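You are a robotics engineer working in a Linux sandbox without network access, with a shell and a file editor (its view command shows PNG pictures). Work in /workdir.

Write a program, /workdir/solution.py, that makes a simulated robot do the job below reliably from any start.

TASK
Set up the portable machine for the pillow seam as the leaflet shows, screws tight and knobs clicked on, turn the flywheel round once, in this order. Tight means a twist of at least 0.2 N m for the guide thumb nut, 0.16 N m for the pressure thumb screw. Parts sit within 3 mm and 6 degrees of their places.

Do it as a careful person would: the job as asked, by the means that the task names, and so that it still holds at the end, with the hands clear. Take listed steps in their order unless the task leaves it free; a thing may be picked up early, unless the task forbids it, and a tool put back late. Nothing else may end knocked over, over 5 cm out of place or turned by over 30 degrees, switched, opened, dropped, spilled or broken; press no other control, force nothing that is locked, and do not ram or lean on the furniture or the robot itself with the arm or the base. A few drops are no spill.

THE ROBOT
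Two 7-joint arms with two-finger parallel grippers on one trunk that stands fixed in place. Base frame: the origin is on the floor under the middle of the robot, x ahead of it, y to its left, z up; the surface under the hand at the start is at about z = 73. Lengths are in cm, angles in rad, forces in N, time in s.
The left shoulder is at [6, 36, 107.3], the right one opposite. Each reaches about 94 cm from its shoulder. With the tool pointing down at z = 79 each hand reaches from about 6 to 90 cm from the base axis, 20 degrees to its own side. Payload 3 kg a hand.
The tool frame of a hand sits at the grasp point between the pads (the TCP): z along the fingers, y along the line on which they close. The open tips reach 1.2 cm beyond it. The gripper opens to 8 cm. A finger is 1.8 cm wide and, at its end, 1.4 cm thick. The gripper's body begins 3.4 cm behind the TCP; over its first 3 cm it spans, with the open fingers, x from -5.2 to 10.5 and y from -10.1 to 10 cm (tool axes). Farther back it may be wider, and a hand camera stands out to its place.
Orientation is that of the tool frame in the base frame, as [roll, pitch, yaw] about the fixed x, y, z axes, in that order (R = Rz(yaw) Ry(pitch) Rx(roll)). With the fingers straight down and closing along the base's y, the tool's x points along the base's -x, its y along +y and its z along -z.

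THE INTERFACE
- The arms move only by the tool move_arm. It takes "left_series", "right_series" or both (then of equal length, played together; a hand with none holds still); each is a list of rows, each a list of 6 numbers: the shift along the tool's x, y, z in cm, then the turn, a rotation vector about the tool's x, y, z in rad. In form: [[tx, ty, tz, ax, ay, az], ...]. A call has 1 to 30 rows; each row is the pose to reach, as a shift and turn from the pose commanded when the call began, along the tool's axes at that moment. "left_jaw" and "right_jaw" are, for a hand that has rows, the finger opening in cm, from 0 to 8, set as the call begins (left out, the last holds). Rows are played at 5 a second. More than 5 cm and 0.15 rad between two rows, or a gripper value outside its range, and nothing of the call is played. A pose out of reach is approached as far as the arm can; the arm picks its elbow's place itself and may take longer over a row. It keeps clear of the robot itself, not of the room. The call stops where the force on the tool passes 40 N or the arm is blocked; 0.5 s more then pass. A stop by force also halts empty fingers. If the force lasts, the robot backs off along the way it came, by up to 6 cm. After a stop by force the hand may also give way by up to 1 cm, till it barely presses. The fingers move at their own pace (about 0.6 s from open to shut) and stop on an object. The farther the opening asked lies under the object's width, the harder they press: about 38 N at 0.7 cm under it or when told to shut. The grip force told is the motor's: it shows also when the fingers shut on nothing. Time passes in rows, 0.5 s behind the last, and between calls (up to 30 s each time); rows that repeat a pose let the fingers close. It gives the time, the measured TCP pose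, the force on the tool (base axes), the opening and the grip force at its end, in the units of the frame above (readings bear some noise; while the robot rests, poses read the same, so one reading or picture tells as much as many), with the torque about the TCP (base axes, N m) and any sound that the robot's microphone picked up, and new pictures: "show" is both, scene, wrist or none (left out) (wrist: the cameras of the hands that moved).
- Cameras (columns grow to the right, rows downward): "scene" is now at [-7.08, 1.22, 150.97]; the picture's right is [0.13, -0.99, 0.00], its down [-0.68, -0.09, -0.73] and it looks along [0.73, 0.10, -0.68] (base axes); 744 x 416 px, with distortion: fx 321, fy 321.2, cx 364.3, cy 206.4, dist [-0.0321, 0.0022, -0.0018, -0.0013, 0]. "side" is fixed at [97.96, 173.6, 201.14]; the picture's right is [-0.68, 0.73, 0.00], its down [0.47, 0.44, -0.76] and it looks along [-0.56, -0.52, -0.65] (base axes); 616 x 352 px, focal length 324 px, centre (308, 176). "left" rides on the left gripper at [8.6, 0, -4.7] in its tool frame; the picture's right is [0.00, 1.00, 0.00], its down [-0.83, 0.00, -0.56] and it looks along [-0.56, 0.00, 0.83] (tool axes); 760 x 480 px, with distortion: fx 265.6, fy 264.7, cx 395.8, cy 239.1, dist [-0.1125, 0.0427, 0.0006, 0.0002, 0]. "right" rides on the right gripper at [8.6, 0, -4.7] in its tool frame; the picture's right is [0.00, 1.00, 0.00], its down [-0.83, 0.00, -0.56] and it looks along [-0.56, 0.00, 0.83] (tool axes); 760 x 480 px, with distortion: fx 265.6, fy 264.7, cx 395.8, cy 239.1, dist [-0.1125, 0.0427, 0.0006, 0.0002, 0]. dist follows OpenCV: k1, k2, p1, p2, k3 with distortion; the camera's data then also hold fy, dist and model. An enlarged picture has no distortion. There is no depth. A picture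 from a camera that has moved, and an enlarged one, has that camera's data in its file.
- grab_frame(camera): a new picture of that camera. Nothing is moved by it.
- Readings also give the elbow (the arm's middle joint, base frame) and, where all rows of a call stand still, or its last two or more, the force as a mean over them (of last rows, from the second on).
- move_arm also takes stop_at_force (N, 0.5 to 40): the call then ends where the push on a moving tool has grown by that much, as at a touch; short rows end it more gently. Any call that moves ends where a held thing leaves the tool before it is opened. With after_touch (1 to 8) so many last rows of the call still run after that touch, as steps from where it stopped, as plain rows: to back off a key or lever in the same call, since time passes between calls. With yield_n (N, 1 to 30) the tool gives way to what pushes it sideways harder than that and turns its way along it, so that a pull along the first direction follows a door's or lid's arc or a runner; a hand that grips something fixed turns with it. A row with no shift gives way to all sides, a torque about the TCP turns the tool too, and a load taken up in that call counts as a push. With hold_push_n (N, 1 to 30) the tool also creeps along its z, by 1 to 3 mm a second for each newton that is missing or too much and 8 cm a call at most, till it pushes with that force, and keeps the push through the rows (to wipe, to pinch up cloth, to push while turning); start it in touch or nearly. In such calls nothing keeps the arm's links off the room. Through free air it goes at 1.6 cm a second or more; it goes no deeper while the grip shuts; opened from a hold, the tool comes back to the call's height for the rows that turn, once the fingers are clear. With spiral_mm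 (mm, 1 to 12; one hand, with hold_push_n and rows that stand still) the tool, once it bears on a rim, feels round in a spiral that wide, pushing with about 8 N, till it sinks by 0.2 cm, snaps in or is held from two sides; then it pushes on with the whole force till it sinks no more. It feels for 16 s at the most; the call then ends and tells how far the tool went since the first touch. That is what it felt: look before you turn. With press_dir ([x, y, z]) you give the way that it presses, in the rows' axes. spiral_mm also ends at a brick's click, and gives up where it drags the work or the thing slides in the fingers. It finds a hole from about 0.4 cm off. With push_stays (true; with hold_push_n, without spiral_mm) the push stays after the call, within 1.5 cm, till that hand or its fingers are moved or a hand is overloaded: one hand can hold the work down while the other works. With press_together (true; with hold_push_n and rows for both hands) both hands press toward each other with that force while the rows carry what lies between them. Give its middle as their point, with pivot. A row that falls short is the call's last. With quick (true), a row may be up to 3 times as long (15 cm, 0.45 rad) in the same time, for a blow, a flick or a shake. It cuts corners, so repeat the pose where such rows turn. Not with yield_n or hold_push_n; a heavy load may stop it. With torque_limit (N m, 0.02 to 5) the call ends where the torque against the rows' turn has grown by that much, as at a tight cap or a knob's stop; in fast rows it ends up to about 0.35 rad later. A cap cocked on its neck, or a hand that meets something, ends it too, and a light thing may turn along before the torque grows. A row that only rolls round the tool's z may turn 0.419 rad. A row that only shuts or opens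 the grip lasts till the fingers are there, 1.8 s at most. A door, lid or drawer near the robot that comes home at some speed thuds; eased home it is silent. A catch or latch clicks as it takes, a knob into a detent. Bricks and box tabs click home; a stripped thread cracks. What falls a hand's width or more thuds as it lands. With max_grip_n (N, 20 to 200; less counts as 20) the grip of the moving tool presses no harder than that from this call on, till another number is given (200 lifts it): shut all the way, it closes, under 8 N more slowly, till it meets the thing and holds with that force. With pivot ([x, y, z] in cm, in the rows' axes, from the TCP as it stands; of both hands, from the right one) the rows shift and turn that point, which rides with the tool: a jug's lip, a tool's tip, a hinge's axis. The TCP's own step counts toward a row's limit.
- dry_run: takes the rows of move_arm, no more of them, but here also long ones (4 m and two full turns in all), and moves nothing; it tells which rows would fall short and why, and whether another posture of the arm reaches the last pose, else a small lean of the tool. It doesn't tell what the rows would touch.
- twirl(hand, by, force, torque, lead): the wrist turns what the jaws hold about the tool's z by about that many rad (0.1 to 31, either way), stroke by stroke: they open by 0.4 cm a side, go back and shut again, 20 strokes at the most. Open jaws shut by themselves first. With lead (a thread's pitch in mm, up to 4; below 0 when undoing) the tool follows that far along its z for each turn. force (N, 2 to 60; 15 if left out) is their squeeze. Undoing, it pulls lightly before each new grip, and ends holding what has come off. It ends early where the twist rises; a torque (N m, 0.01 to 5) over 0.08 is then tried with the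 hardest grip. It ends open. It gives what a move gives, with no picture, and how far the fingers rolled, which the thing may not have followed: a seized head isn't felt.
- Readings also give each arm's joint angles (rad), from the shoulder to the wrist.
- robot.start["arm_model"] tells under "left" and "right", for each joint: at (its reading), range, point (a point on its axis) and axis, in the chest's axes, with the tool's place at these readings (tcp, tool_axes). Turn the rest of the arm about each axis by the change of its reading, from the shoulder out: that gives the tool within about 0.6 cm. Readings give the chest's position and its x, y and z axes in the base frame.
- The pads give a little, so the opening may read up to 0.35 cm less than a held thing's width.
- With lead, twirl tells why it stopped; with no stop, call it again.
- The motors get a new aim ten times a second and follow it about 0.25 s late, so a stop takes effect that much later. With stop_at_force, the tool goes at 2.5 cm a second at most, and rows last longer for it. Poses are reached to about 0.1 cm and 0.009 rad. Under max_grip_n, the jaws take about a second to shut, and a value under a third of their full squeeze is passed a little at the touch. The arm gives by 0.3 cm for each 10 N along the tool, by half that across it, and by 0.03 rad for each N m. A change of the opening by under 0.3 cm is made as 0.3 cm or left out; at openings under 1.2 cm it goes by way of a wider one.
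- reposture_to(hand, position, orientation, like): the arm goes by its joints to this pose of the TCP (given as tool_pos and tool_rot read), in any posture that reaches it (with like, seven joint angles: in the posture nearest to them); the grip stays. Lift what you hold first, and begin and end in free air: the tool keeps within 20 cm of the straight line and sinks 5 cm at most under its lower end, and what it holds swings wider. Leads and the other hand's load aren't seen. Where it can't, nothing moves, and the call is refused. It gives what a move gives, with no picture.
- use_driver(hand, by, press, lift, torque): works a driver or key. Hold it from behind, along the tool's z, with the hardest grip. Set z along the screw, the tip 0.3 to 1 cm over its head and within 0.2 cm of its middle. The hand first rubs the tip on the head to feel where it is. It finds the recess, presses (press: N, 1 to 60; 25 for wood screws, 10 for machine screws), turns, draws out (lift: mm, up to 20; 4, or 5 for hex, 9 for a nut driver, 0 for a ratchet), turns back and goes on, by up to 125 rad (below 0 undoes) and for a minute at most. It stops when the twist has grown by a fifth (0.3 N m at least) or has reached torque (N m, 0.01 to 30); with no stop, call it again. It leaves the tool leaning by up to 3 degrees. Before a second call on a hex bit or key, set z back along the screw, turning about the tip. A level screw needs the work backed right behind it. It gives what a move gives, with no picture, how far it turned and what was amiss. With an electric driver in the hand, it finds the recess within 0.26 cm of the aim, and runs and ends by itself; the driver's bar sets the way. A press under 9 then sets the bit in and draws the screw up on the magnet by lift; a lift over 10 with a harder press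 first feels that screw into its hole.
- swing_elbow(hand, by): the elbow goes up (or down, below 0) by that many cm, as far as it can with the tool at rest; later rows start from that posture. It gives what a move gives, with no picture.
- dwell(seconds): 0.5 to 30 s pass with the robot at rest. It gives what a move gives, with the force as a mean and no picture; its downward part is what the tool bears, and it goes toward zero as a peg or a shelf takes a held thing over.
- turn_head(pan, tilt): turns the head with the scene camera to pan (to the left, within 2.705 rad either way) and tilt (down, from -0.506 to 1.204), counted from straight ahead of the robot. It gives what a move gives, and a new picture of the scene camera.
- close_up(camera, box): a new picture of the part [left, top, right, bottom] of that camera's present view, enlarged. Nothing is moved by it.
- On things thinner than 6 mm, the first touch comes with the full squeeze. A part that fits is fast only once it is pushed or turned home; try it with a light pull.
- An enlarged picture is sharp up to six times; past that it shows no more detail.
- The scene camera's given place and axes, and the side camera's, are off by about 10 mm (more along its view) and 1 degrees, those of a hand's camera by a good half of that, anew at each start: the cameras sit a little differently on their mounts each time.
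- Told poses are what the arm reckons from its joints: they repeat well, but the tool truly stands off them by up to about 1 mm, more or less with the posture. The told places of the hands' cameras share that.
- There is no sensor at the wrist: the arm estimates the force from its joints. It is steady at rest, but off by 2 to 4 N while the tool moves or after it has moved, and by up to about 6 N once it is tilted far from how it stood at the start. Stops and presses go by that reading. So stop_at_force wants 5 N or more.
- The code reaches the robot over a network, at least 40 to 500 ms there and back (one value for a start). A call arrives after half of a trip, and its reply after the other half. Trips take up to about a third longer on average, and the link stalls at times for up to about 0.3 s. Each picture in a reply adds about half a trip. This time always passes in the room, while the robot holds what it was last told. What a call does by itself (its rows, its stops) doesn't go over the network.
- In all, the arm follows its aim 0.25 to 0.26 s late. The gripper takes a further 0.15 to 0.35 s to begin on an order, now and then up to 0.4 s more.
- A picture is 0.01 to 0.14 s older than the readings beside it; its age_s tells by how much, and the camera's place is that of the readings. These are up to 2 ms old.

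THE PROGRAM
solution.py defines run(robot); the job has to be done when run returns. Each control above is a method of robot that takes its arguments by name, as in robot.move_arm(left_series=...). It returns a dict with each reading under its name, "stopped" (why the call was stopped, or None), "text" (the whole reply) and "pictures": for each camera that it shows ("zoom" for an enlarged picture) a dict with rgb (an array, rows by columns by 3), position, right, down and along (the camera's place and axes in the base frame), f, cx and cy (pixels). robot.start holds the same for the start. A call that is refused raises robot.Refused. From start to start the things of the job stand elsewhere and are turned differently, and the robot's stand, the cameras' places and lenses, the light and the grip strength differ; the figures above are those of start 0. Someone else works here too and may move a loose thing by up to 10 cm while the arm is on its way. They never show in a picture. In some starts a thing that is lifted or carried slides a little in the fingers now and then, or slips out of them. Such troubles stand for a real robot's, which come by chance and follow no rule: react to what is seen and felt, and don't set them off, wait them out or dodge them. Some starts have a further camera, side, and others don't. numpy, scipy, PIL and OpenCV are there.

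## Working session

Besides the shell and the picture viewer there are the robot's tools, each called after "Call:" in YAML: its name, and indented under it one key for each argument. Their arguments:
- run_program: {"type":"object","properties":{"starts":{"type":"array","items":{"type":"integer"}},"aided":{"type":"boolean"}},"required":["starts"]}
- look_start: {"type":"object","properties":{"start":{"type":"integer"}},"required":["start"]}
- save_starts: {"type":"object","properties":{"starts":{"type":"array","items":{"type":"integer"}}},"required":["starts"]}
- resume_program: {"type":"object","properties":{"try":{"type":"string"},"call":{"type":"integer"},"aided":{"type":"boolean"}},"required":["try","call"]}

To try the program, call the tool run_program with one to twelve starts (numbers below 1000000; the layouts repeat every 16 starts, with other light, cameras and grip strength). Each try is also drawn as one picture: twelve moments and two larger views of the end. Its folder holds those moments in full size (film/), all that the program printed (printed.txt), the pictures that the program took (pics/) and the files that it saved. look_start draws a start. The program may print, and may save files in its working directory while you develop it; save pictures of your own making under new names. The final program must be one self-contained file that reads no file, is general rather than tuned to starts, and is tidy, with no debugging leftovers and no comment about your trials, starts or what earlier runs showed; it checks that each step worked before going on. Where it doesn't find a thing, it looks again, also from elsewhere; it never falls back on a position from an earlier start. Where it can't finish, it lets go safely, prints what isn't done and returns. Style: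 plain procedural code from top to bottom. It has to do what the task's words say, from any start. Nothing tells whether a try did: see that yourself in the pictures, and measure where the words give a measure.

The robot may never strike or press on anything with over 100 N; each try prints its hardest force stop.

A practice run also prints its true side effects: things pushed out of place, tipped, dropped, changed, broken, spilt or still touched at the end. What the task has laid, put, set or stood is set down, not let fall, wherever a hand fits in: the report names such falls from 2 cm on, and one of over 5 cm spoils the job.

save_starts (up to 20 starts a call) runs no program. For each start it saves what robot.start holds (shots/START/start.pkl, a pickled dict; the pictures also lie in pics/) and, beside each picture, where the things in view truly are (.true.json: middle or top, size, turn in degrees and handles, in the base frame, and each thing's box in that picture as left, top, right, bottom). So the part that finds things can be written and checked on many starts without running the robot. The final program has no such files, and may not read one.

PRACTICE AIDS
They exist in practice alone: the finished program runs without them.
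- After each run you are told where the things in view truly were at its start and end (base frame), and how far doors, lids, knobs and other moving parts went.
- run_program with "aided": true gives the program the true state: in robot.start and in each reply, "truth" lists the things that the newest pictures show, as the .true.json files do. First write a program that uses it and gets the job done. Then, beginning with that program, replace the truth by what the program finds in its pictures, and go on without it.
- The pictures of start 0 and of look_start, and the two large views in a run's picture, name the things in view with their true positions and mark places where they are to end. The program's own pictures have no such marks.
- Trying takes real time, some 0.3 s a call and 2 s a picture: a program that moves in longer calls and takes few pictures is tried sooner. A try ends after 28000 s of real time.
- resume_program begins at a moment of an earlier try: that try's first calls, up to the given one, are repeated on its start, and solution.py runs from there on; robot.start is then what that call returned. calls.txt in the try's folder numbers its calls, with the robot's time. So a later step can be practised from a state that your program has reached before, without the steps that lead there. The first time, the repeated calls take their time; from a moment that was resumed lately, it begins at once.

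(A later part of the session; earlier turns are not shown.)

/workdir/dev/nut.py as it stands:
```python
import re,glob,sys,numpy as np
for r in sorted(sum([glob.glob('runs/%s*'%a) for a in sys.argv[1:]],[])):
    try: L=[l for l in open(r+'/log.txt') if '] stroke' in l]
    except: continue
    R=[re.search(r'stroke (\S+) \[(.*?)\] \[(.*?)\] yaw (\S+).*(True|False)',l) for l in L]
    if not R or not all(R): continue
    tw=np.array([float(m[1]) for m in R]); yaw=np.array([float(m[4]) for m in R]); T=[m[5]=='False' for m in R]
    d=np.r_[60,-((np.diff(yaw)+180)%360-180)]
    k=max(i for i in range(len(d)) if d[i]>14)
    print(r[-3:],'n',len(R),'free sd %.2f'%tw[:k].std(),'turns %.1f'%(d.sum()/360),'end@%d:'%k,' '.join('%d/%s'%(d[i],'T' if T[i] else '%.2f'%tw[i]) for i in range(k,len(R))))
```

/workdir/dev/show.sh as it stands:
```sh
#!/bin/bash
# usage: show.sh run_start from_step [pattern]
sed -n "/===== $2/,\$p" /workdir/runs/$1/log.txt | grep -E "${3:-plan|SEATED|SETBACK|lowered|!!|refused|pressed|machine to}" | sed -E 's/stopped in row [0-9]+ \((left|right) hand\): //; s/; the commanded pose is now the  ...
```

```bash
cd /workdir && python3 dev/nut.py 048 | tail -40; cat /tmp/o3 | tail -40
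```

```text
148 n 54 free sd 0.07 turns 6.0 end@48: 24/0.26 0/T 1/0.27 1/0.19 1/0.16 0/T
154 n 51 free sd 0.07 turns 6.0 end@40: 22/T 1/0.09 1/0.25 0/0.21 1/0.14 1/0.10 0/0.13 0/0.08 1/T 0/0.03 0/T
167 n 57 free sd 0.03 turns 6.0 end@37: 21/0.25 4/0.13 0/0.02 1/-0.08 0/-0.08 0/0.13 1/-0.10 0/-0.04 0/0.09 1/0.05 0/0.06 1/-0.10 0/0.07 0/0.09 1/0.11 0/0.04 0/0.02 0/T 0/T 0/T
172 n 48 free sd 0.05 turns 6.0 end@42: 23/T 1/0.19 0/0.00 0/T 1/T 0/T
175 n 58 free sd 0.06 turns 6.0 end@35: 48/0.17 1/0.17 1/0.18 1/0.15 1/0.14 0/0.27 1/-0.01 0/0.08 1/0.19 0/0.06 1/0.14 0/0.09 0/0.29 1/0.10 0/0.21 0/0.23 1/0.03 0/0.16 0/T 0/0.19 1/0.18 0/0.00 0/T
177 n 54 free sd 0.06 turns 6.0 end@36: 51/0.19 1/0.15 1/-0.03 0/-0.01 1/0.22 0/0.11 1/0.16 0/T 0/0.08 0/T 1/0.07 0/-0.05 0/0.16 1/-0.05 0/-0.04 0/T 0/0.06 0/T
175 2 0.96 [ 0.016 -0.073 -0.379  0.004 -0.013 -0.301]
   seat 0.3 2 0.96 [ 0.016 -0.073 -0.379  0.004 -0.013 -0.301] up 1.0 True False False
   seat -0.5 2 0.96 [ 0.015 -0.043 -0.497  0.004 -0.013  0.006] up 1.0 True False False
175 4 0.34 [ 0.023 -0.018 -0.58   0.004 -0.013  0.102]
   seat 0.3 5 1.01 [ 0.023 -0.018 -0.58   0.004 -0.013  0.102] up 1.0 False False False
   seat -0.5 5 1.01 [ 0.023 -0.018 -0.584  0.004 -0.013 -0.033] up 1.0 False False False
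177 2 0.90 [-0.652  0.089  0.405  0.009 -0.007  6.515]
   seat 0.3 4 0.90 [-0.652  0.089  0.405  0.009 -0.007  6.514] up 1.0 False False False
   seat -0.0 4 0.90 [-0.652  0.089  0.405  0.009 -0.007  6.514] up 1.0 False False False
177 4 0.91 [-0.662  0.086  0.308  0.009 -0.006  6.52 ]
   seat 0.3 7 0.91 [-0.662  0.086  0.307  0.009 -0.006  6.519] up 1.0 True False False
   seat -0.0 7 0.91 [-0.662  0.086  0.307  0.009 -0.006  6.518] up 1.0 True False False
```

```bash
cd /workdir && W=200 dev/show.sh 048_start177 plate . | head -120
```

```text
[184 320s] ===== plate
[185 324s] plan plate r(64,24) y0 t31 m3.6 r(64,8) y-20 t31 m2.9 True
[189 334s] seen 0.84 [0.18 -0.18 -0.01] ERR [0.08 -0.06 0.02] tilt 0/0
[191 338s] seen 0.90 [-0.01 -0. 0.01] ERR [0.07 -0.06 0.02] tilt 0/0
[193 342s] seen 0.92 [0. -0. -0.] ERR [0.07 -0.06 0.02] tilt 0/0
[198 352s] gripped 5.54 5.6
[200 354s] in hand 0.97 0.89 [-0.05 -0.08 0.17] ERR [0.06 -0.15 -0.] tilt 0/0
[200 354s] route (array([6.55, 14.19]), 14)
[202 360s] posture [1.33 0.77 -0.61 1.74 -0.2 0.55 1.42] [1.28 0.75 -0.56 1.74 -0.26 0.56 1.44]
[204 362s] in hand 0.95 0.78 [0. 0.01 -0.03] ERR [0.09 -0.09 0.01] tilt 0/0
[204 362s] machine 0.67 [0.04 0.12 -0.01 0. 0. -0.2] ERR [0.02 0.06 -0.08] yaw -0.1
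[206 365s] in hand 0.94 0.93 [-0. -0. -0.02] ERR [0.06 -0.08 -0.03] tilt 0/0
[206 365s] machine 0.62 [0.02 0.05 -0.03 -0.01 -0. -0.25] ERR [0.06 0.03 -0.12] yaw -0.4
[208 371s] in hand 0.89 0.82 [-0.01 -0.02 0.17] ERR [0.04 -0.05 -0.01] tilt 0/0
[208 371s] machine 0.62 [-0. -0.01 0. -0. -0. -0.01] ERR [0.05 0.03 -0.11] yaw -0.4
[212 378s] stopped row 6 (right hand): the force on the tool changed [0.9, -2.0, 2.1] short by [0.07 -0.05 -0.44]
[212 378s] lowered [-0.04 0.05 0.29] [0.9, -2.0, 2.1] ERR [0.05 -0.12 0.03] tilt 0/0
[213 395s] pressed 8 [-0.39 -0. 0.43] [2.2, -18.0, 12.5] ['h: [-0.35, -0.03, 0.0]'] [-0.04 -0.09 0.25] yaw -2 tilt 2
[215 398s] stopped row 4 (right hand): the force on the tool changed [0.8, -2.8, 2.0] short by [-0. 0.01 -0.48]
[215 398s] lowered [-0.39 -0.01 0.33] [0.8, -2.8, 2.0] ERR [-0.01 -0.07 0.07] tilt 1/2
[219 405s] in hand 0.67 0.90 [-0.07 -0.35 1.16] ERR [-0.04 0.03 0.25] tilt 1/1
[219 405s] machine 0.66 [0.02 -0.18 0.01 0. 0. 0.45] ERR [-0.02 0.08 -0.1] yaw 0.1
[221 408s] in hand 0.82 0.85 [0. 0. -0.03] ERR [-0.05 0.02 0.31] tilt 0/3
[221 408s] machine 0.57 [0.03 0.05 -0.03 -0.01 0. -0.08] ERR [0.01 0.04 -0.13] yaw -0.0
[223 414s] in hand 0.85 0.86 [-0.1 -0.17 -1.25] ERR [-0.05 -0.06 0.52] tilt 1/0
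[223 414s] machine 0.58 [-0.01 -0.02 0.01 -0.01 -0. 0.] ERR [0. 0.05 -0.12] yaw -0.0
[228 422s] stopped row 3 (right hand): the force on the tool changed [0.0, -2.9, 1.6] short by [-0.1 0.03 -0.98]
[228 422s] lowered [0.41 0.01 0.84] [0.0, -2.9, 1.6] ERR [-0.05 -0.03 0.57] tilt 0/0
[229 439s] pressed 8 [0.48 0.49 1.] [-1.5, -0.8, 9.6] ['ch: [0.03, 0.36, 0.03]'] [-0.61 -0.05 0.35] yaw 3 tilt 0
[231 442s] stopped row 4 (right hand): the force on the tool changed [0.2, -1.2, 2.6] short by [0.02 0.03 -1.]
[231 442s] lowered [0.45 0.28 0.85] [0.2, -1.2, 2.6] ERR [-0.02 -0.06 0.49] tilt 1/0
[233 447s] MOVED [-1. 0.4 0. 3. 0.]
[233 447s] SHIFT case [-1.5 0.4 0.] since 232 move_arm hands 70 5
[233 447s] SHIFT bobbin [-1.5 0.4 0.] since 232 move_arm hands 71 5
[235 449s] in hand 0.54 0.45 [0.04 0.06 -1.43] ERR [0.08 -0.08 0.78] tilt 1/12
[235 449s] machine 0.24 [-0.08 0.07 0.04 0. -0. 0.39] ERR [1.28 -0.38 -0.08] yaw -2.6
[235 449s] SETBACK ('the machine is not where it was', 'machine')
[235 449s] SETBACK there is no room to set the plate down
[235 449s] SETBACK there is no room to set the plate down
[237 459s] stopped row 4 (right hand): the force on the tool changed [-0.7, -2.2, 0.4] short by [-0.07 0.01 -4.96]
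[237 459s] lowered [60.65 10.4 10.03] [-0.7, -2.2, 0.4] ERR [0.05 -0.1 0.76] tilt 1/12
[328 554s] found plate 0.91 ERR [-0.07 0.07 0.05] tilt 30/30
[328 554s] plan plate r(53,12) y162 t-50 m5.8 r(77,-17) y-62 t-20 m5.9 False
[332 584s] seen 0.91 [0.22 -0.15 0.04] ERR [0.15 -0.09 0.09] tilt 30/30
[334 589s] seen 0.75 [0. 0. 0.] ERR [0.15 -0.08 0.09] tilt 30/30
[336 592s] seen 0.82 [0.01 0.01 -0.01] ERR [0.16 -0.07 0.09] tilt 30/30
[341 602s] gripped 5.51 5.6
[343 604s] in hand 0.73 0.84 [-0.16 -0.05 -0.84] ERR [0.19 -0.07 0.02] tilt 29/29
[343 604s] route None
[344 618s] reposture refused [1.81 0.45 -0.99 1.85 -0.64 0.8 -1.49] [0.05 0.73 0.21 1.02 0.2 1.51 1.28]
[348 634s] posture [0.09 1.06 0.16 1.19 0.22 1.02 1.12] [0.07 1.06 0.19 1.19 0.19 1.02 1.14]
[349 634s] in hand 0.81 0.81 [0.03 0.05 -3.83] ERR [0.12 -0.01 0.07] tilt 5/5
[351 639s] lowered [-0.01 -0.09 -0.06] [0.7, 1.9, 1.3] ERR [-0.01 -0.09 -0.03] tilt 0/0
[352 641s] plan plate r(77,-17) y118 t31 m4.7 r(63,8) y-17 t31 m-0.7 True
[357 654s] seen 0.78 [0.04 -0.12 -0.05] ERR [0.14 -0.12 0.08] tilt 0/0
[359 659s] seen 0.87 [-0.01 0.01 -0.02] ERR [0.12 -0.11 0.06] tilt 0/0
[361 662s] seen 0.89 [0.01 -0.01 0.02] ERR [0.13 -0.12 0.07] tilt 0/0
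[366 673s] gripped 5.51 5.6
[368 675s] in hand 0.89 0.46 [-0.03 -0.03 -0.06] ERR [0.22 -0.24 0.05] tilt 0/0
[368 675s] route (array([5.21, 14.36]), 35)
[371 687s] posture [1.4 0.75 -0.67 1.81 -0.13 0.51 1.33] [1.33 0.72 -0.6 1.81 -0.25 0.51 1.4]
[373 689s] in hand 0.93 0.94 [-0.07 -0.11 1.25] ERR [-0.08 -0.09 0.27] tilt 1/4
[373 689s] machine 0.67 [-0.02 0.03 -0. 0. 0. -0.34] ERR [0.01 0.03 -0.09] yaw -0.2
[375 692s] in hand 0.96 0.95 [-0. -0. -0.07] ERR [-0.1 -0.07 0.23] tilt 0/3
[375 692s] machine 0.65 [0.02 0.03 -0.02 -0. 0. -0.11] ERR [0.04 -0. -0.11] yaw -0.3
[377 697s] in hand 0.95 0.97 [0.02 0.04 0.26] ERR [-0.07 -0.03 0.17] tilt 0/2
[377 697s] machine 0.63 [0. 0.01 -0.01 -0. 0. -0.11] ERR [0.04 -0.01 -0.12] yaw -0.4
[380 703s] stopped row 4 (right hand): the force on the tool changed [1.4, -2.0, 0.5] short by [0.06 -0.08 -0.47]
[380 703s] lowered [-0.06 0.07 0.32] [1.4, -2.0, 0.5] ERR [-0.07 -0.06 0.25] tilt 0/2
[381 710s] stopped row 10 (right hand): it sank and bears again, or [-0.3, -2.5, 2.9] short by [0.14 0.12 0.24]
[381 710s] pressed 8 [-0.2 -0.05 0.17] [-0.3, -2.5, 2.9] ): it sank and bears again [': [-0.14, -0.1, -0.24]'] [-0. -0.05 -0.05] yaw 0 tilt 0
[382 712s] lowered [-0.2 -0.04 0.07] [-1.8, -4.0, 6.4] ERR [-0.11 -0.06 0.1] tilt 0/0
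[387 720s] machine 0.75 [0.01 -0.07 0.03 0. -0. 0.29] ERR [-0.03 0. -0.09] yaw -0.1
[387 720s] SEATED plate 0.87 [0.04 0.02 -0.02 0.07 -0.05 -0.02] true [-0. -0.05 -0.15] yaw 0 tilt 0
[387 720s] ===== cover
[388 724s] plan cover l(57,35) y-0 t0 m7.5 l(55,12) y-17 t0 m7.3 False
[392 734s] seen 0.90 [0.08 -0.04 -0.07] ERR [-0.04 0.06 -0.08] tilt 0/0
[394 739s] seen 0.80 [0.01 0.01 -0.08] ERR [-0.03 0.06 -0.1] tilt 0/0
[396 742s] seen 0.74 [-0.01 0. -0.06] ERR [-0.03 0.06 -0.07] tilt 0/0
[398 749s] gripped 2.09 2.14
[400 751s] in hand 0.63 0.69 [-0.01 -0.08 1.37] ERR [-0.06 0.02 0.07] tilt 1/1
[400 751s] route (array([6.72, 5.18]), 16)
[402 757s] posture [0.32 0.52 0.12 2.21 -0.15 0.43 0.26] [0.47 0.51 -0.02 2.21 0.02 0.42 0.14]
[403 757s] in hand 0.75 0.76 [-0. 0.02 -0.07] ERR [-0.17 0.08 0.02] tilt 1/0
[405 762s] stopped row 7 (left hand): the force on the tool changed [0.0, -2.4, 1.4] short by [-0.02 0.01 -0.13]
[405 762s] lowered [0.06 -0.09 -0.02] [0.0, -2.4, 1.4] ERR [-0.03 0.02 0.05] tilt 0/1
[406 765s] plan cover r(55,12) y-17 t34 m6.3 r(63,8) y-17 t34 m5.1 True
[412 780s] seen 0.91 [0.19 -0.2 -0.13] ERR [0.09 -0.1 -0.07] tilt 0/0
[414 784s] seen 0.90 [-0.01 0.01 -0.01] ERR [0.08 -0.09 -0.04] tilt 0/0
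[416 788s] seen 0.91 [-0. 0. -0.01] ERR [0.08 -0.09 -0.04] tilt 0/0
[418 794s] gripped 2.12 2.14
[420 796s] in hand 0.79 0.58 [-0.02 -0.03 -0.22] ERR [0.11 -0.06 -0.06] tilt 1/1
[420 796s] route (array([6.16, 16.31]), 6)
[422 801s] posture [1.39 0.7 -0.68 1.85 -0.27 0.48 1.42] [1.39 0.7 -0.68 1.85 -0.27 0.49 1.42]
[424 803s] in hand 0.82 0.82 [0.01 0. -0.18] ERR [0.1 -0.03 -0.05] tilt 0/0
[424 803s] machine 0.64 [0.01 0.04 -0.01 0. 0. 0.07] ERR [0.01 -0.01 -0.1] yaw -0.0
[426 806s] in hand 0.87 0.86 [0. -0. -0.11] ERR [0.08 -0.12 -0.] tilt 0/0
[426 806s] machine 0.68 [0. -0. 0. 0. 0. -0.02] ERR [0. -0.02 -0.1] yaw -0.0
[428 811s] in hand 0.84 0.44 [-0. -0. 0.65] ERR [0.11 -0.05 -0.06] tilt 1/0
[428 811s] machine 0.68 [-0. 0. -0. 0.01 0. -0.01] ERR [0.01 -0.02 -0.1] yaw -0.1
[433 820s] lowered [0.05 0.08 0.08] [0.6, -2.4, 3.8] ERR [0.07 -0.04 0.07] tilt 0/0
[438 827s] machine 0.74 [-0.02 -0.01 0.02 0. 0. 0.] ERR [0. 0. -0.08] yaw -0.1
[438 827s] SEATED cover 0.83 [-0.11 0.1 -0.04 0.21 -0.18 -0.06] true [-0.1 -0.05 -0.09] yaw 0 tilt 0
[438 827s] ===== guide
[439 831s] plan guide l(62,52) y-46 t22 m7.4 l(60,3) y-17 t22 m4.3 True
[443 840s] seen 0.72 [-0.02 -0.07 -0.11] ERR [-0.02 -0.07 -0.02] tilt 0/0
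[445 845s] seen 0.70 [-0.01 -0. -0.] ERR [-0.03 -0.07 -0.01] tilt 0/0
[447 849s] seen 0.82 [-0.01 0.01 0.01] ERR [-0.04 -0.07 -0.] tilt 0/0
[452 860s] gripped 4.36 4.45
[454 862s] in hand 0.79 0.80 [-0.02 -0.02 0.28] ERR [-0.17 0.01 -0.] tilt 0/0
[454 862s] route (array([5.43, 17.6]), 22)
[456 870s] posture [0.99 0.28 -0.41 2.35 -0.07 0.17 0.38] [0.99 0.28 -0.41 2.35 -0.03 0.16 0.35]
[458 871s] in hand 0.77 0.77 [-0.01 0. 0.11] ERR [-0.12 -0.06 -0.] tilt 0/0
[458 871s] machine 0.79 [-0.05 -0.19 -0.01 -0.01 -0. 0.3] ERR [-0.17 0.11 -0.09] yaw 0.2
[460 874s] in hand 0.78 0.78 [-0.01 0. -0.06] ERR [-0.06 -0.07 0.01] tilt 0/0
[460 874s] machine 0.77 [-0. -0. 0.01 -0.01 -0.01 -0.01] ERR [-0.18 0.11 -0.08] yaw 0.2
[462 879s] in hand 0.75 0.77 [-0. 0.01 -0.02] ERR [-0.08 -0.03 0.] tilt 0/0
[462 879s] machine 0.77 [0.01 0.03 0.01 -0. -0. -0.19] ERR [-0.15 0.09 -0.08] yaw 0.0
[467 890s] lowered [0.02 -0. -0.11] [1.4, -2.6, -0.1] ERR [-0.04 0. -0.03] tilt 0/0
[472 897s] machine 0.77 [0. -0. -0.01 -0. -0. 0.12] ERR [-0.15 0.09 -0.08] yaw 0.2
```

```bash
cd /workdir && wc -l src/*.py && cat src/60_work.py
```

```text
    93 src/10_head.py
   120 src/20_shapes.py
    86 src/22_models.py
    53 src/24_steps.py
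   107 src/30_camera.py
    66 src/32_fit.py
   302 src/34_find.py
   149 src/40_arm.py
   394 src/42_plan.py
   150 src/50_move.py
    83 src/52_survey.py
   567 src/60_work.py
    55 src/90_run.py
  2225 total
# ---------------------------------------------------------------- handling

def refit_machine(views, spot, *parts):
    """Corrects the machine's pose by what the views show round a spot: of it, of its knobs and of these parts on it."""
    machine, firm = now.poses["machine"], ["machine", *parts, *(name for name in now.fitted if "knob" in name)]
    shapes = [shape for name in firm for shape in placed(SHAPES[name], inverse(machine) @ now.poses[name])]
    fits = [fit(shapes, machine, views, (0.5, 0.5, 0.05, 0.03, 0.03, 0.7), machine @ frame(spot), reaches, known_shapes(*firm), 9)
            for reaches in ((0.2, 0.12, 0.06), (0.5, 0.25, 0.12, 0.06))]
    pose, share = max(fits, key=lambda entry: entry[1])
    log("machine %.2f" % share, to_twist(inverse(machine @ frame(spot)) @ pose @ frame(spot)) * DEG, err("machine", pose, spot))  # DEBUG
    keep(views[-1:], "machine", pose)  # DEBUG
    if share < 0.3:
        raise Setback("the machine is not where it was", "machine")
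    place_machine(pose)


def around(pose, radius):
    return pose[:3, 3] + radius * np.array(list(product((-1, 1), (-1, 1), (-0.3, 0.5))))


def refit_part(name, expected, views):
    """Corrects the pose of a part that the hand is coming down on, unless it is hidden by now."""
    if len(views) > 1 and in_sight(views[-1], carry(now.poses[name], skin(name)), known_shapes(name)).mean() < 0.25:
        return
    kept, new = fit_part(name, now.poses[name], views, FLAT), fit_resting(name, now.poses[name], views)
    pose = new[0] if new[1] > kept[1] + 0.08 else kept[0]
    sure = agreement(name, pose, views[-1:])
    log("seen %.2f" % sure, pose[:3, 3] - now.poses[name][:3, 3], err(name, pose)); keep(views[-1:], name, pose)  # DEBUG
    if sure < 0.4 or length(pose[:3, 3] - expected[:3, 3]) > 1:
        raise Setback(f"the {name} is not where it was")
    now.poses[name] = kept_on_floor(name, pose)


def come_down_on(name, approach):
    """Brings the fingers to a thing, looking at it on the way."""
    hand, grip, views = approach.hand, inverse(approach.part) @ approach.tool, []
    offsets = approach.offsets or (4 * UP,)
    now.poses[name], now.aim = approach.part, approach.tool
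    travel(hand, approach.top, approach.posture)
    go(hand, shifted(approach.tool, offsets[-1] + 7 * UP), jaw=approach.opening)
    for route in (offsets[::-1], [0.5 * UP], None):
        if name == "machine":
            views.append(look(hand))
            refit_machine(views, (*HANDLE.at, 20))
        else:
            views.append(look_at(hand, carry(now.poses[name], skin(name))))
            refit_part(name, approach.part, views)
        if route:
            now.way_back[hand] = [shifted(now.poses[name] @ grip, offset) for offset in offsets]
            go(hand, *[shifted(now.poses[name] @ grip, offset) for offset in route], stop_at_force=12)
    settle(hand, shifted(now.poses[name] @ grip, 0.5 * UP))
    if not move(hand, shifted(tool(hand), -0.5 * UP), step=0.1, stop_at_force=8):
        go(hand, shifted(tool(hand), 0.05 * UP))
    now.handled.add(name)


def close_on(name, approach):
    come_down_on(name, approach)
    now.load = grip_part(name, now.poses[name], approach)
    del now.poses[name]


def grip_part(name, pose, approach):
    """Shuts the fingers on the thing at this pose, and returns it as a load."""
    set_jaw(approach.hand, 0, {"machine": HARDEST, "felt": 20}.get(name, 40))
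    held = inverse(tool(approach.hand)) @ pose
    held[1, 3] -= (held @ inverse(approach.part) @ approach.tool)[1, 3]
    load = SimpleNamespace(name=name, hand=approach.hand, held=held, width=approach.width, opening=approach.opening,
                           stays=False, troubles=0)
    log("gripped", opening(load.hand), approach.width)  # DEBUG
    if not holds(load):
        set_jaw(load.hand, max(load.opening, opening(load.hand) + 2))
        raise Setback(f"the fingers missed the {name}")
    return load


def holds(load):
    return abs(opening(load.hand) + 0.1 - load.width) < 0.35


def check_grip():
    if not holds(now.load):
        raise Setback(f"the {now.load.name} is not in the fingers")


def load_pose():
    return tool(now.load.hand) @ now.load.held


def refit_load(view):
    """Looks how the part now sits in the fingers. Returns how sure that is.

    One view tells little about depth, so only a clear slide counts.
    """
    check_grip()
    load, view = now.load, SimpleNamespace(**{**vars(view), "load": []})
    axes, others = frame(view.tool[:3, 3], yaw_of(view.tool @ frame(yaw=90))), known_shapes(load.name)
    shapes = SHAPES[load.name]
    firm = fit(shapes, load_pose(), [view], (0.005, 0.02, 0.1, 2, 0.003, 0.003), axes, (0.3, 0.15, 0.08), others)
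    slid = fit(shapes, load_pose(), [view], (0.005, 0.5, 0.5, 10, 0.003, 0.003), axes, (0.8, 0.5, 0.3, 0.15, 0.08), others)
    pose, sure = slid if slid[1] > max(firm[1] + 0.1, 0.55) else firm
    log("in hand %.2f %.2f" % (firm[1], slid[1]), to_twist(inverse(view.tool) @ pose @ inverse(load.held))[::2] * DEG[::2], err(load.name, pose)); keep([view], load.name, pose)  # DEBUG
    load.held = inverse(view.tool) @ pose
    return sure


def let_go(wider=None):
    load = now.load
    now.poses[load.name] = load_pose()
    set_jaw(load.hand, wider or load.opening)
    now.load = None


def lower(pose, axis=UP):
    """Lowers the load gently along an axis toward a pose, till it bears on something. Returns how far above the pose it is."""
    hand = now.load.hand
    depth = load_pose()[2, 3] - pose[2, 3] + 0.15
    move(hand, shifted(tool(hand), -depth * axis), step=0.18, stop_at_force=7)
    log("lowered", load_pose()[:3, 3] - pose[:3, 3], now.readings[hand + "_ft_force"], err(now.load.name, load_pose()))  # DEBUG
    return load_pose()[2, 3] - pose[2, 3]


def carry_to(approach, height):
    """Carries the load to this height over the approach's way in, keeping it low if the arm's posture allows."""
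    withdraw(approach.hand)
    offsets, now.aim = (0 * UP, *approach.offsets), approach.tool
    way_in = [shifted(approach.tool, offset) for offset in (offsets[-1] + height * UP, *offsets[::-1])]
    route = safe_route(way_in)
    log("route", None if route is None else (route[[0, -1], 2, 3] - now.table, len(route)))  # DEBUG
    if route is None:
        travel(approach.hand, approach.top, approach.posture)
    else:
        go(approach.hand, *route, step=2.6)
    go(approach.hand, way_in[0], step=3)
    log("posture", joints(approach.hand), follow(approach.hand, way_in[:1] * 3, approach.posture)[0][-1])  # DEBUG


def set_down(approach):
    hand, name = approach.hand, now.load.name
    carry_to(approach, 3)
    refit_load(look_at(hand, carry(load_pose(), skin(name))))
    last = approach.part @ inverse(now.load.held)
    now.way_back[hand] = [shifted(last, offset) for offset in approach.offsets or (4 * UP,)]
    go(hand, *[shifted(last, offset) for offset in (*approach.offsets[::-1], 0.7 * UP)], stop_at_force=12)
    lower(approach.part)
    let_go(approach.opening)
    now.poses[name] = approach.part


def pick_up(name, approach):
    close_on(name, approach)
    withdraw(approach.hand)
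    refit_load(look_at(approach.hand, carry(load_pose(), skin(name))))


def move_machine():
    """Turns the machine so that its front faces the robot, unless it stands well as it is."""
    last, shut_in = choose_machine_place()
    if np.allclose(last, now.poses["machine"]):
        return
    for name in shut_in:
        now.subject = name
        take, put = plan_fetch(name, last)
        pick_up(name, take)
        set_down(put)
    now.subject = "machine"
    take, path = plan_machine_move(last, TRAVEL) or (None, None)
    if not take:
        raise Setback("there is no room to turn the machine")
    log("machine to", last[:3, 3], yaw_of(last), path[0, 2, 3] - now.table)  # DEBUG
    close_on("machine", take)
    del now.way_back[take.hand]
    tools = path @ inverse(now.load.held)
    go(take.hand, shifted(tool(take.hand), (tools[0, 2, 3] - take.tool[2, 3]) * UP), step=0.5)
    check_grip()
    go(take.hand, *shifted(tools, tool(take.hand)[:3, 3] - tools[0, :3, 3]), step=1.5, turn_rad=0.09)
    check_grip()
    move(take.hand, shifted(tool(take.hand), (last[2, 3] - path[0, 2, 3]) * UP), step=0.3)
    let_go(8)
    level = now.poses["machine"] = frame((*now.poses["machine"][:2, 3], now.table), yaw_of(now.poses["machine"]))
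    views = []
    for _ in range(2):
        go(take.hand, shifted(tool(take.hand), 7.5 * UP))
        views.append(look(take.hand))
    now.poses["machine"], share = fit(SHAPES["machine"], level, views, (1, 1, 0.05, 0.01, 0.01, 3), None, (1.0, 0.5, 0.25))
    log("machine set %.2f" % share, err("machine"))  # DEBUG
    if share < 0.3:
        raise Setback("the machine is not where it was set")


def refit_pin(views):
    """The pose of the spool pin, which may lean a little, going also by what is on it."""
    foot, stack = seat_of("pin"), [name for name in ("pin", *ON_PIN) if name in now.fitted]
    shapes = [shape for name in stack for shape in placed(SHAPES[name], inverse(foot) @ seat_of(name))]
    pose, sure = fit(shapes, foot, views, (0.1, 0.1, 0.1, 2, 2, 0.01), None, (0.5, 0.25, 0.12, 0.06), known_shapes(*stack))
    log("pin %.2f" % sure, to_twist(inverse(foot) @ pose) * DEG, err("pin", pose)); keep(views[-1:], "pin", pose)  # DEBUG
    if sure < 0.2:
        raise Setback("the pin does not stand in its place")
    return pose


def line_up(target, views):
    """Looks at the load and its seat, which is target in the machine's frame.

    Returns the load's pose just over the seat, and the axis along which it then goes down.
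    """
    name, hand, way = now.load.name, now.load.hand, STEPS[now.load.name]
    views.append(look_at(hand, np.vstack([carry(load_pose(), skin(name)), around(seat_of(name), 3.2)])))
    views[-1].sure = refit_load(views[-1])
    unseen = len(views) > 1 and max(view.sure for view in views[-3:]) < 0.5 - 0.1 * len(now.failed)
    if unseen or length(to_twist(now.load.held @ now.load.grip)[3:]) > 0.3:
        raise Setback(f"the {name} has turned in the fingers")
    refit_machine(views, way.seat)
    pose, axis = now.poses["machine"] @ target, UP
    if name in ON_PIN:
        pin = refit_pin(views)
        pose[:3, 3], axis = carry(pin, np.subtract(way.seat, STEPS["pin"].seat)), pin[:3, 2]
    return shifted(pose, way.rise * axis), axis


def aim_for(pose):
    """The tool's pose that puts the load at this one. A round part's small lean is left as it is."""
    load = now.load
    exact = pose @ inverse(load.held)
    if is_round(load.name) and length(to_twist(inverse(exact) @ load.planned)[3:]) < 0.1:
        return shifted(load.planned, pose[:3, 3] - (load.planned @ load.held)[:3, 3])
    return exact


def hover(pose):
    """Brings the load exactly to a pose."""
    hand = now.load.hand
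    go(hand, aim_for(pose), stop_at_force=10)
    settle(hand, shifted(tool(hand), pose[:3, 3] - load_pose()[:3, 3]))


def press(force, **options):
    """Presses the load straight down and eases off again."""
    hand = now.load.hand
    move(hand, *[tool(hand)] * 8, hold_push_n=force, press_dir=(-UP @ tool(hand)[:3, :3]).tolist(), **options)
    log("pressed", force, load_pose()[:3, 3] - seat_of(now.load.name)[:3, 3], now.readings[hand + "_ft_force"], (now.readings["stopped"] or "")[29:55], [l[-22:] for l in now.readings["text"].splitlines() if not l.startswith(("left", "right", "chest", "head", "time", "truth", "stop"))], on_machine(now.load.name))  # DEBUG
    ease(hand)


def send_home(axis):
    """Lowers the load onto its seat, feeling for it if need be. Returns whether it got there.

    A push fit is then pressed till it clicks, and a threaded part lightly onto the start of its thread.
    """
    way = STEPS[now.load.name]
    end = shifted(seat_of(now.load.name), way.sinks * UP)
    gap = lower(end, axis)
    if gap > way.short and way.feel:
        press(8, spiral_mm=3.5)
        gap = lower(end, axis)
    if gap > max(way.short, 0.22):
        return False
    if way.push or way.runs:
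        press(way.push or 6)
    return not way.push or now.load.name in now.clicked


def side_view(pose):
    """The tool's pose turned about the load, so that the camera sees the seat from the side; if there is room for it."""
    load, shapes = now.load, obstacles()
    pivot = frame((pose @ load.held)[:3, 3])
    for yaw in (65, -65, 40, -40):
        path = np.array([pivot @ frame(yaw=part * yaw) @ inverse(pivot) @ pose for part in np.linspace(0, 1, 7)])
        postures, margin = follow(load.hand, path, joints(load.hand))
        if margin > 0.2 and min(np.min(hand_room(path, load.opening, shapes)), *forearm_room(load.hand, postures, shapes)) > 1.5:
            return [path[-1]]
    return []


def seat(approach):
    """Carries the load to its seat, lines it up by sight and sends it home."""
    name, hand, way = now.load.name, approach.hand, STEPS[now.load.name]
    target = inverse(now.poses["machine"]) @ shifted(approach.part, -way.sinks * UP)
    now.load.planned, now.load.grip = approach.tool, inverse(approach.part) @ approach.tool
    axes, level = now.poses["machine"][:3, :3], unit(approach.tool[:3, :3].T * (1, 1, 0))
    aside = axes @ way.away - way.peek * level[2]
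    now.clicked.discard(name)
    carry_to(approach, way.overview)
    over = shifted(now.poses["machine"] @ target, way.rise * UP)
    for trial in TRIALS:
        high, views = shifted(aim_for(over), aside + way.overview * UP), []
        for station in [*(() if any(way.away) else side_view(high)), high, None]:
            go(hand, *([shifted(aim_for(over), aside + UP)] if station is None else [high, station]), step=3)
            over, axis = line_up(target, views)
        now.way_back[hand] = [shifted(aim_for(over), axes[:, :count] @ way.away[:count]) for count in range(4)]
        go(hand, *now.way_back[hand][::-1], stop_at_force=10)
        over, axis = line_up(target, views)
        hover(shifted(over, trial @ level[:2]))
        now.load.stays = send_home(axis) or not move(hand, aim_for(over), step=0.5, stop_at_force=14)
        if now.load.stays:
            return
        withdraw(hand)
    raise Setback(f"the {name} does not go home")


def release_twist(hand, width):
    """Opens the fingers with the arm at rest. Returns the clockwise twist, in N m, that they had held."""
    held = now.readings[hand + "_ft_torque"][2]
    set_jaw(hand, width, HARDEST)
    return held - now.readings[hand + "_ft_torque"][2]


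def refit_at_nut(hand):
    """Looks past the open fingers where the machine is by now, as the strokes on the nut make it creep."""
    now.poses["nut"] = shifted(seat_of("nut"), -STEPS["nut"].runs * min(now.run_down / NUT_THREAD, 1) * UP)
    view = look_at(hand, around(seat_of("nut"), 3.2))
    view.load = []
    refit_machine([view], STEPS["nut"].seat, "nut", "plate")


def tighten_nut(hand):
    """Runs the nut down in strokes with a leaning hand, as the machine's arm leaves no room for an upright one.

    Near the end of the thread the strokes get shorter, for a deeper and steeper grip. The nut counts as tight once
    four of them have met enough twist. If the fingers slip short of the twist first asked for, a smaller margin will do.
    """
    axis, proofs = frame(tool(hand)[:3, 3]), 0
    move(hand, axis @ frame(yaw=-20) @ inverse(axis) @ tool(hand), torque_limit=0.5)
    set_jaw(hand, 3.3)
    for count in range(90):
        beyond = max(now.run_down - NUT_THREAD, 0)
        yaws, tilt, tip, pace = ((20, -15), 21, -0.3, 0.06) if beyond else ((38, -22), 31, -0.05, 0.13)
        first, last = (make_grip(0, (0, 0), 90 + yaw, tilt, tip)[0] for yaw in yaws)
        if beyond or count % 5 == 4:
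            refit_at_nut(hand)
        go(hand, seat_of("nut") @ first, turn_rad=0.145)
        set_jaw(hand, 0, HARDEST)
        check_grip()
        force = now.readings[hand + "_gripper_force"]  # DEBUG
        move(hand, seat_of("nut") @ last, turn_rad=pace, torque_limit=max(0.5 - beyond / 4000, TIGHT["nut"] + 0.1))
        stopped = "torque" in (now.readings["stopped"] or "")
        twist = release_twist(hand, 3.3)
        log("stroke %.2f" % twist, now.readings[hand + "_ft_force"], on_machine("nut"), force, TRUTH and TRUTH["machine"]["centre"], TRUTH and TRUTH["machine"]["yaw"], not stopped)  # DEBUG
        now.run_down += yaws[0] - yaws[1]
        proofs += beyond > 0 and (stopped or twist > TIGHT["nut"] + 0.04)
        if proofs == 4:
            return
    raise Setback("the nut does not come tight")


def tighten_screw(hand):
    """Twirls the screw down. If the fingers slip short of the twist first asked for, a smaller margin will do."""
    for margin in (0.09, 0.09, 0.09, 0.07, 0.05, 0.04, 0.03):
        reply = call("twirl", hand=hand, by=31, lead=1, torque=TIGHT["screw"] + margin, force=20)
        log([l for l in reply["text"].splitlines() if not l.startswith(("left", "right", "chest", "head", "time", "truth"))], reply[hand + "_ft_torque"], on_machine("screw"))  # DEBUG
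        if "torque" in (reply["stopped"] or ""):
            return
        if "nothing" in (reply["stopped"] or ""):
            break
    raise Setback("the screw does not come tight")


def fasten():
    """Tightens the load on its seat if it has a thread, lets go of it and looks whether it sits well."""
    name, hand, way = now.load.name, now.load.hand, STEPS[now.load.name]
    if name == "nut":
        tighten_nut(hand)
    if name == "screw":
        tighten_screw(hand)
    if name == "bobbin":    # the fingertips are in the well, where they have no room to open wide
        set_jaw(hand, way.width + 0.25)
        go(hand, shifted(tool(hand), 0.4 * UP))
    let_go()
    way_back = now.way_back.pop(hand)
    go(hand, shifted(tool(hand), (way.rise - way.sinks + 0.3) * UP), step=1)
    views = [look_at(hand, carry(seat_of(name), skin(name)))]
    go(hand, *way_back[1:], shifted(way_back[-1], way.overview * UP), step=2)
    views.append(look_at(hand, np.vstack([carry(seat_of(name), skin(name)), around(seat_of(name), 3.2)])))
    refit_machine(views[1:], way.seat)
    home = shifted(seat_of(name), -way.runs * UP)
    pose, sure = fit(SHAPES[name], home, views, (0.12, 0.12, 0.4, 5, 5, 5), None, (0.4, 0.2, 0.1, 0.08), known_shapes(name))
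    log("SEATED", name, "%.2f" % sure, to_twist(inverse(home) @ pose) * DEG, "true", on_machine(name)); keep(views, name, pose)  # DEBUG
    if sure < 0.2 or not is_seated(name, pose):
        raise Setback(f"the {name} does not sit in its place")
    if way.push and name not in now.clicked:
        raise Setback(f"the {name} has not clicked")


def wheel_mark(view):
    """The angle of the pale mark on the flywheel's face, from the top toward the front."""
    angles = np.arange(0, 360, 2)
    spokes = np.c_[0 * angles, -np.sin(np.radians(angles)), np.cos(np.radians(angles))]
    points = np.add(WHEEL, (1.15, 0, 0)) + spokes * np.reshape([1.4, 1.7, 2.0, 2.3], (-1, 1, 1))
    red = np.median(sample(view.image, project(view, carry(now.poses["machine"], points)))[..., 0], 0)
    peak = np.mean([np.roll(red, n) for n in range(-2, 3)], 0) - np.maximum(np.roll(red, 8), np.roll(red, -8))
    return angles[peak.argmax()]


def turn_flywheel():
    """Takes the flywheel by its rim and turns its top toward the front in strokes, till its mark has come round.

    The hand gives way as it turns, so that it does not drag the machine about.
    """
    approach = plan_flywheel()
    if not approach:
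        raise Setback("no hand reaches the flywheel")
    hand, now.aim, views, rolled = approach.hand, approach.tool, [], STROKE
    park(hand)
    travel(hand, approach.top, approach.posture)
    for part in (1, 0.5, 0):
        go(hand, shifted(now.poses["machine"] @ approach.first, part * approach.out), jaw=8, stop_at_force=12)
        now.way_back[hand] = [shifted(now.poses["machine"] @ approach.first, approach.out)]
        views.append(look_at(hand, around(now.poses["machine"] @ approach.first, 5)))
        refit_machine(views, WHEEL)
    first = now.poses["machine"] @ approach.first
    now.mark = wheel_mark(views[-1]) if now.mark is None else now.mark
    for _ in range(8):
        mark = wheel_mark(look_at(hand, around(tool(hand), 4)))
        gained = (mark - now.mark + 120) % 360 - 120
        log("wheel", mark, now.turned + gained, now.readings[hand + "_ft_force"], now.readings[hand + "_ft_torque"])  # DEBUG
        if not -25 < gained < rolled + 35:
            raise Setback("the mark on the flywheel can't be followed")
        now.turned, now.mark = now.turned + gained, mark
        if now.turned >= 363:
            return rise(hand)
        set_jaw(hand, 0, 25)
        if abs(opening(hand) - 6.15) > 0.4:
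            set_jaw(hand, 8)
            raise Setback("the fingers missed the flywheel")
        rolled = min(STROKE, 372 - now.turned)
        move(hand, tool(hand) @ frame(yaw=-rolled), turn_rad=0.1, torque_limit=0.9, yield_n=4)
        log("turned", opening(hand), now.readings[hand + "_ft_force"], tool(hand)[:3, 3] - first[:3, 3], err("machine", None, WHEEL))  # DEBUG
        set_jaw(hand, 8)
        go(hand, shifted(first, np.clip(tool(hand)[:3, 3] - first[:3, 3], -0.5, 0.5)))
    raise Setback("the flywheel does not turn round")


def hand_over(give, receive):
    """Passes the load to the other hand in the air."""
    name, grip, views = now.load.name, inverse(receive.part) @ receive.tool, []
    carry_to(give, 0)
    swing_to(receive.hand, receive.top, receive.posture)
    now.way_back = {way.hand: [shifted(way.tool, way.offsets[0])] for way in (give, receive)}
    go(give.hand, give.part @ inverse(now.load.held), step=2)
    go(receive.hand, *way_out(now.way_back[receive.hand][0])[:0:-1])
    pose, giver = load_pose(), placed(hand_shapes(give.width), tool(give.hand))
    for back in (16, 6, 2.5):
        go(receive.hand, pose @ grip @ frame(-back * UP), jaw=receive.opening, step=2.5)
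        views.append(look_at(receive.hand, carry(pose, skin(name))))
        pose, sure = fit(SHAPES[name], pose, views, (0.25, 0.25, 0.25, 2, 2, 2), None, (0.5, 0.25, 0.12), giver)
        log("offered %.2f" % sure, pose[:3, 3] - load_pose()[:3, 3], err(name, pose)); keep(views[-1:], name, pose)  # DEBUG
    if sure < 0.25:
        raise Setback(f"the {name} is not where the {give.hand} hand should hold it")
    go(receive.hand, pose @ grip, step=0.3, stop_at_force=10)
    taken = grip_part(name, pose, receive)
    log("both", now.readings["left_ft_force"], now.readings["right_ft_force"])  # DEBUG
    set_jaw(give.hand, give.opening)
    now.load = taken
    withdraw(give.hand)
    withdraw(receive.hand)
    park(give.hand)


def set_upright(name):
    """Stands a part up again. A round one on its side is tipped up by one hand; others pass from hand to hand."""
    if is_round(name) and now.poses[name][2, 2] > -0.5:
        take, put = plan_move(name, all_round_grips(name), leans=(0, 12))
        log("plan up", name, descr(take), descr(put))  # DEBUG
        pick_up(name, take)
    else:
        take, give, receive = plan_handover(name)
        log("plan over", name, descr(take), descr(give), descr(receive))  # DEBUG
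        pick_up(name, take)
        hand_over(give, receive)
        put = plan_put_aside()
    set_down(put)


def drag(name):
    """Draws a part into the open under the shut fingertips."""
    approach = plan_drag(name)
    hand, approach.opening = approach.hand, 0
    come_down_on(name, approach)
    del now.way_back[hand]
    move(hand, *[tool(hand)] * 5, shifted(tool(hand), approach.offsets[1] - approach.offsets[0]), step=0.4,
         hold_push_n=7, press_dir=(-UP @ tool(hand)[:3, :3]).tolist())
    go(hand, shifted(tool(hand), UP))


def bring_into_open(name):
    """Moves a part that can't be handled where it lies. One on its side is laid with its top toward the robot."""
    try:
        take, put = plan_move(name, all_round_grips(name, 1), lambda pose: 10 - 8 * pose[0, 2], (None,))
    except NoWay:
        log("plan drag", name)  # DEBUG
        return drag(name)
    log("plan clear", name, descr(take), descr(put))  # DEBUG
    pick_up(name, take)
    set_down(put)


def take_at_seat(name):
    """Grips a part that is on its seat but not yet fast, and pushes it home if it is a push fit."""
    takes = seat_approaches(name, seating_grips(name), now.poses[name][2, 3] - seat_of(name)[2, 3])
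    if not takes:
        raise Setback(f"no hand reaches the {name}")
    close_on(name, max(takes.values(), key=lambda take: take.merit))
    now.load.stays = True
    if STEPS[name].push:
        press(STEPS[name].push + 6)
        now.clicked.add(name)


def transfer(name):
    """Fits a part, or else sets it down where it can be taken anew for that. Returns whether it is fitted."""
    take, put, direct = plan_transfer(name)
    log("plan", name, descr(take), descr(put), direct)  # DEBUG
    pick_up(name, take)
    if direct:
        seat(put)
        fasten()
    else:
        set_down(put)
    return direct


def bring_to_seat(name):
    """Does the next thing that a part needs on its way to its seat. Returns whether it is then fast there."""
    way, pose = STEPS[name], now.poses[name]
    if is_seated(name, pose):
        if way.push or way.runs:
            take_at_seat(name)
            fasten()
        return True
    try:
        if pose[2, 2] > 0.7 or name == "pin":
            return transfer(name)
        set_upright(name)
    except NoWay:
        bring_into_open(name)
    find_again(name)
    return False


def mount(name):
    if not any(bring_to_seat(name) for _ in range(7)):
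        raise Setback(f"no grip on the {name} suits its place")
    now.poses[name] = shifted(seat_of(name), -STEPS[name].runs * UP)
    now.fitted.append(name)


def free_hands():
    """Sets down whatever is held, unless it is on its seat, and takes the hands up.

    A load that can't be brought to a free spot is set down where it is.
    """
    load = now.load
    if load and holds(load) and not load.stays:
        load.troubles += 1
        if load.name == "machine":
            move(load.hand, shifted(tool(load.hand), (now.table - load_pose()[2, 3]) * UP), step=0.3)
        elif load.troubles > 2:
            lower(frame((now.table - 3) * UP))
        else:
            park(other(load.hand))
            set_down(plan_put_aside())
    if now.load:
        let_go()
    for hand in HANDS:
        rise(hand)
```

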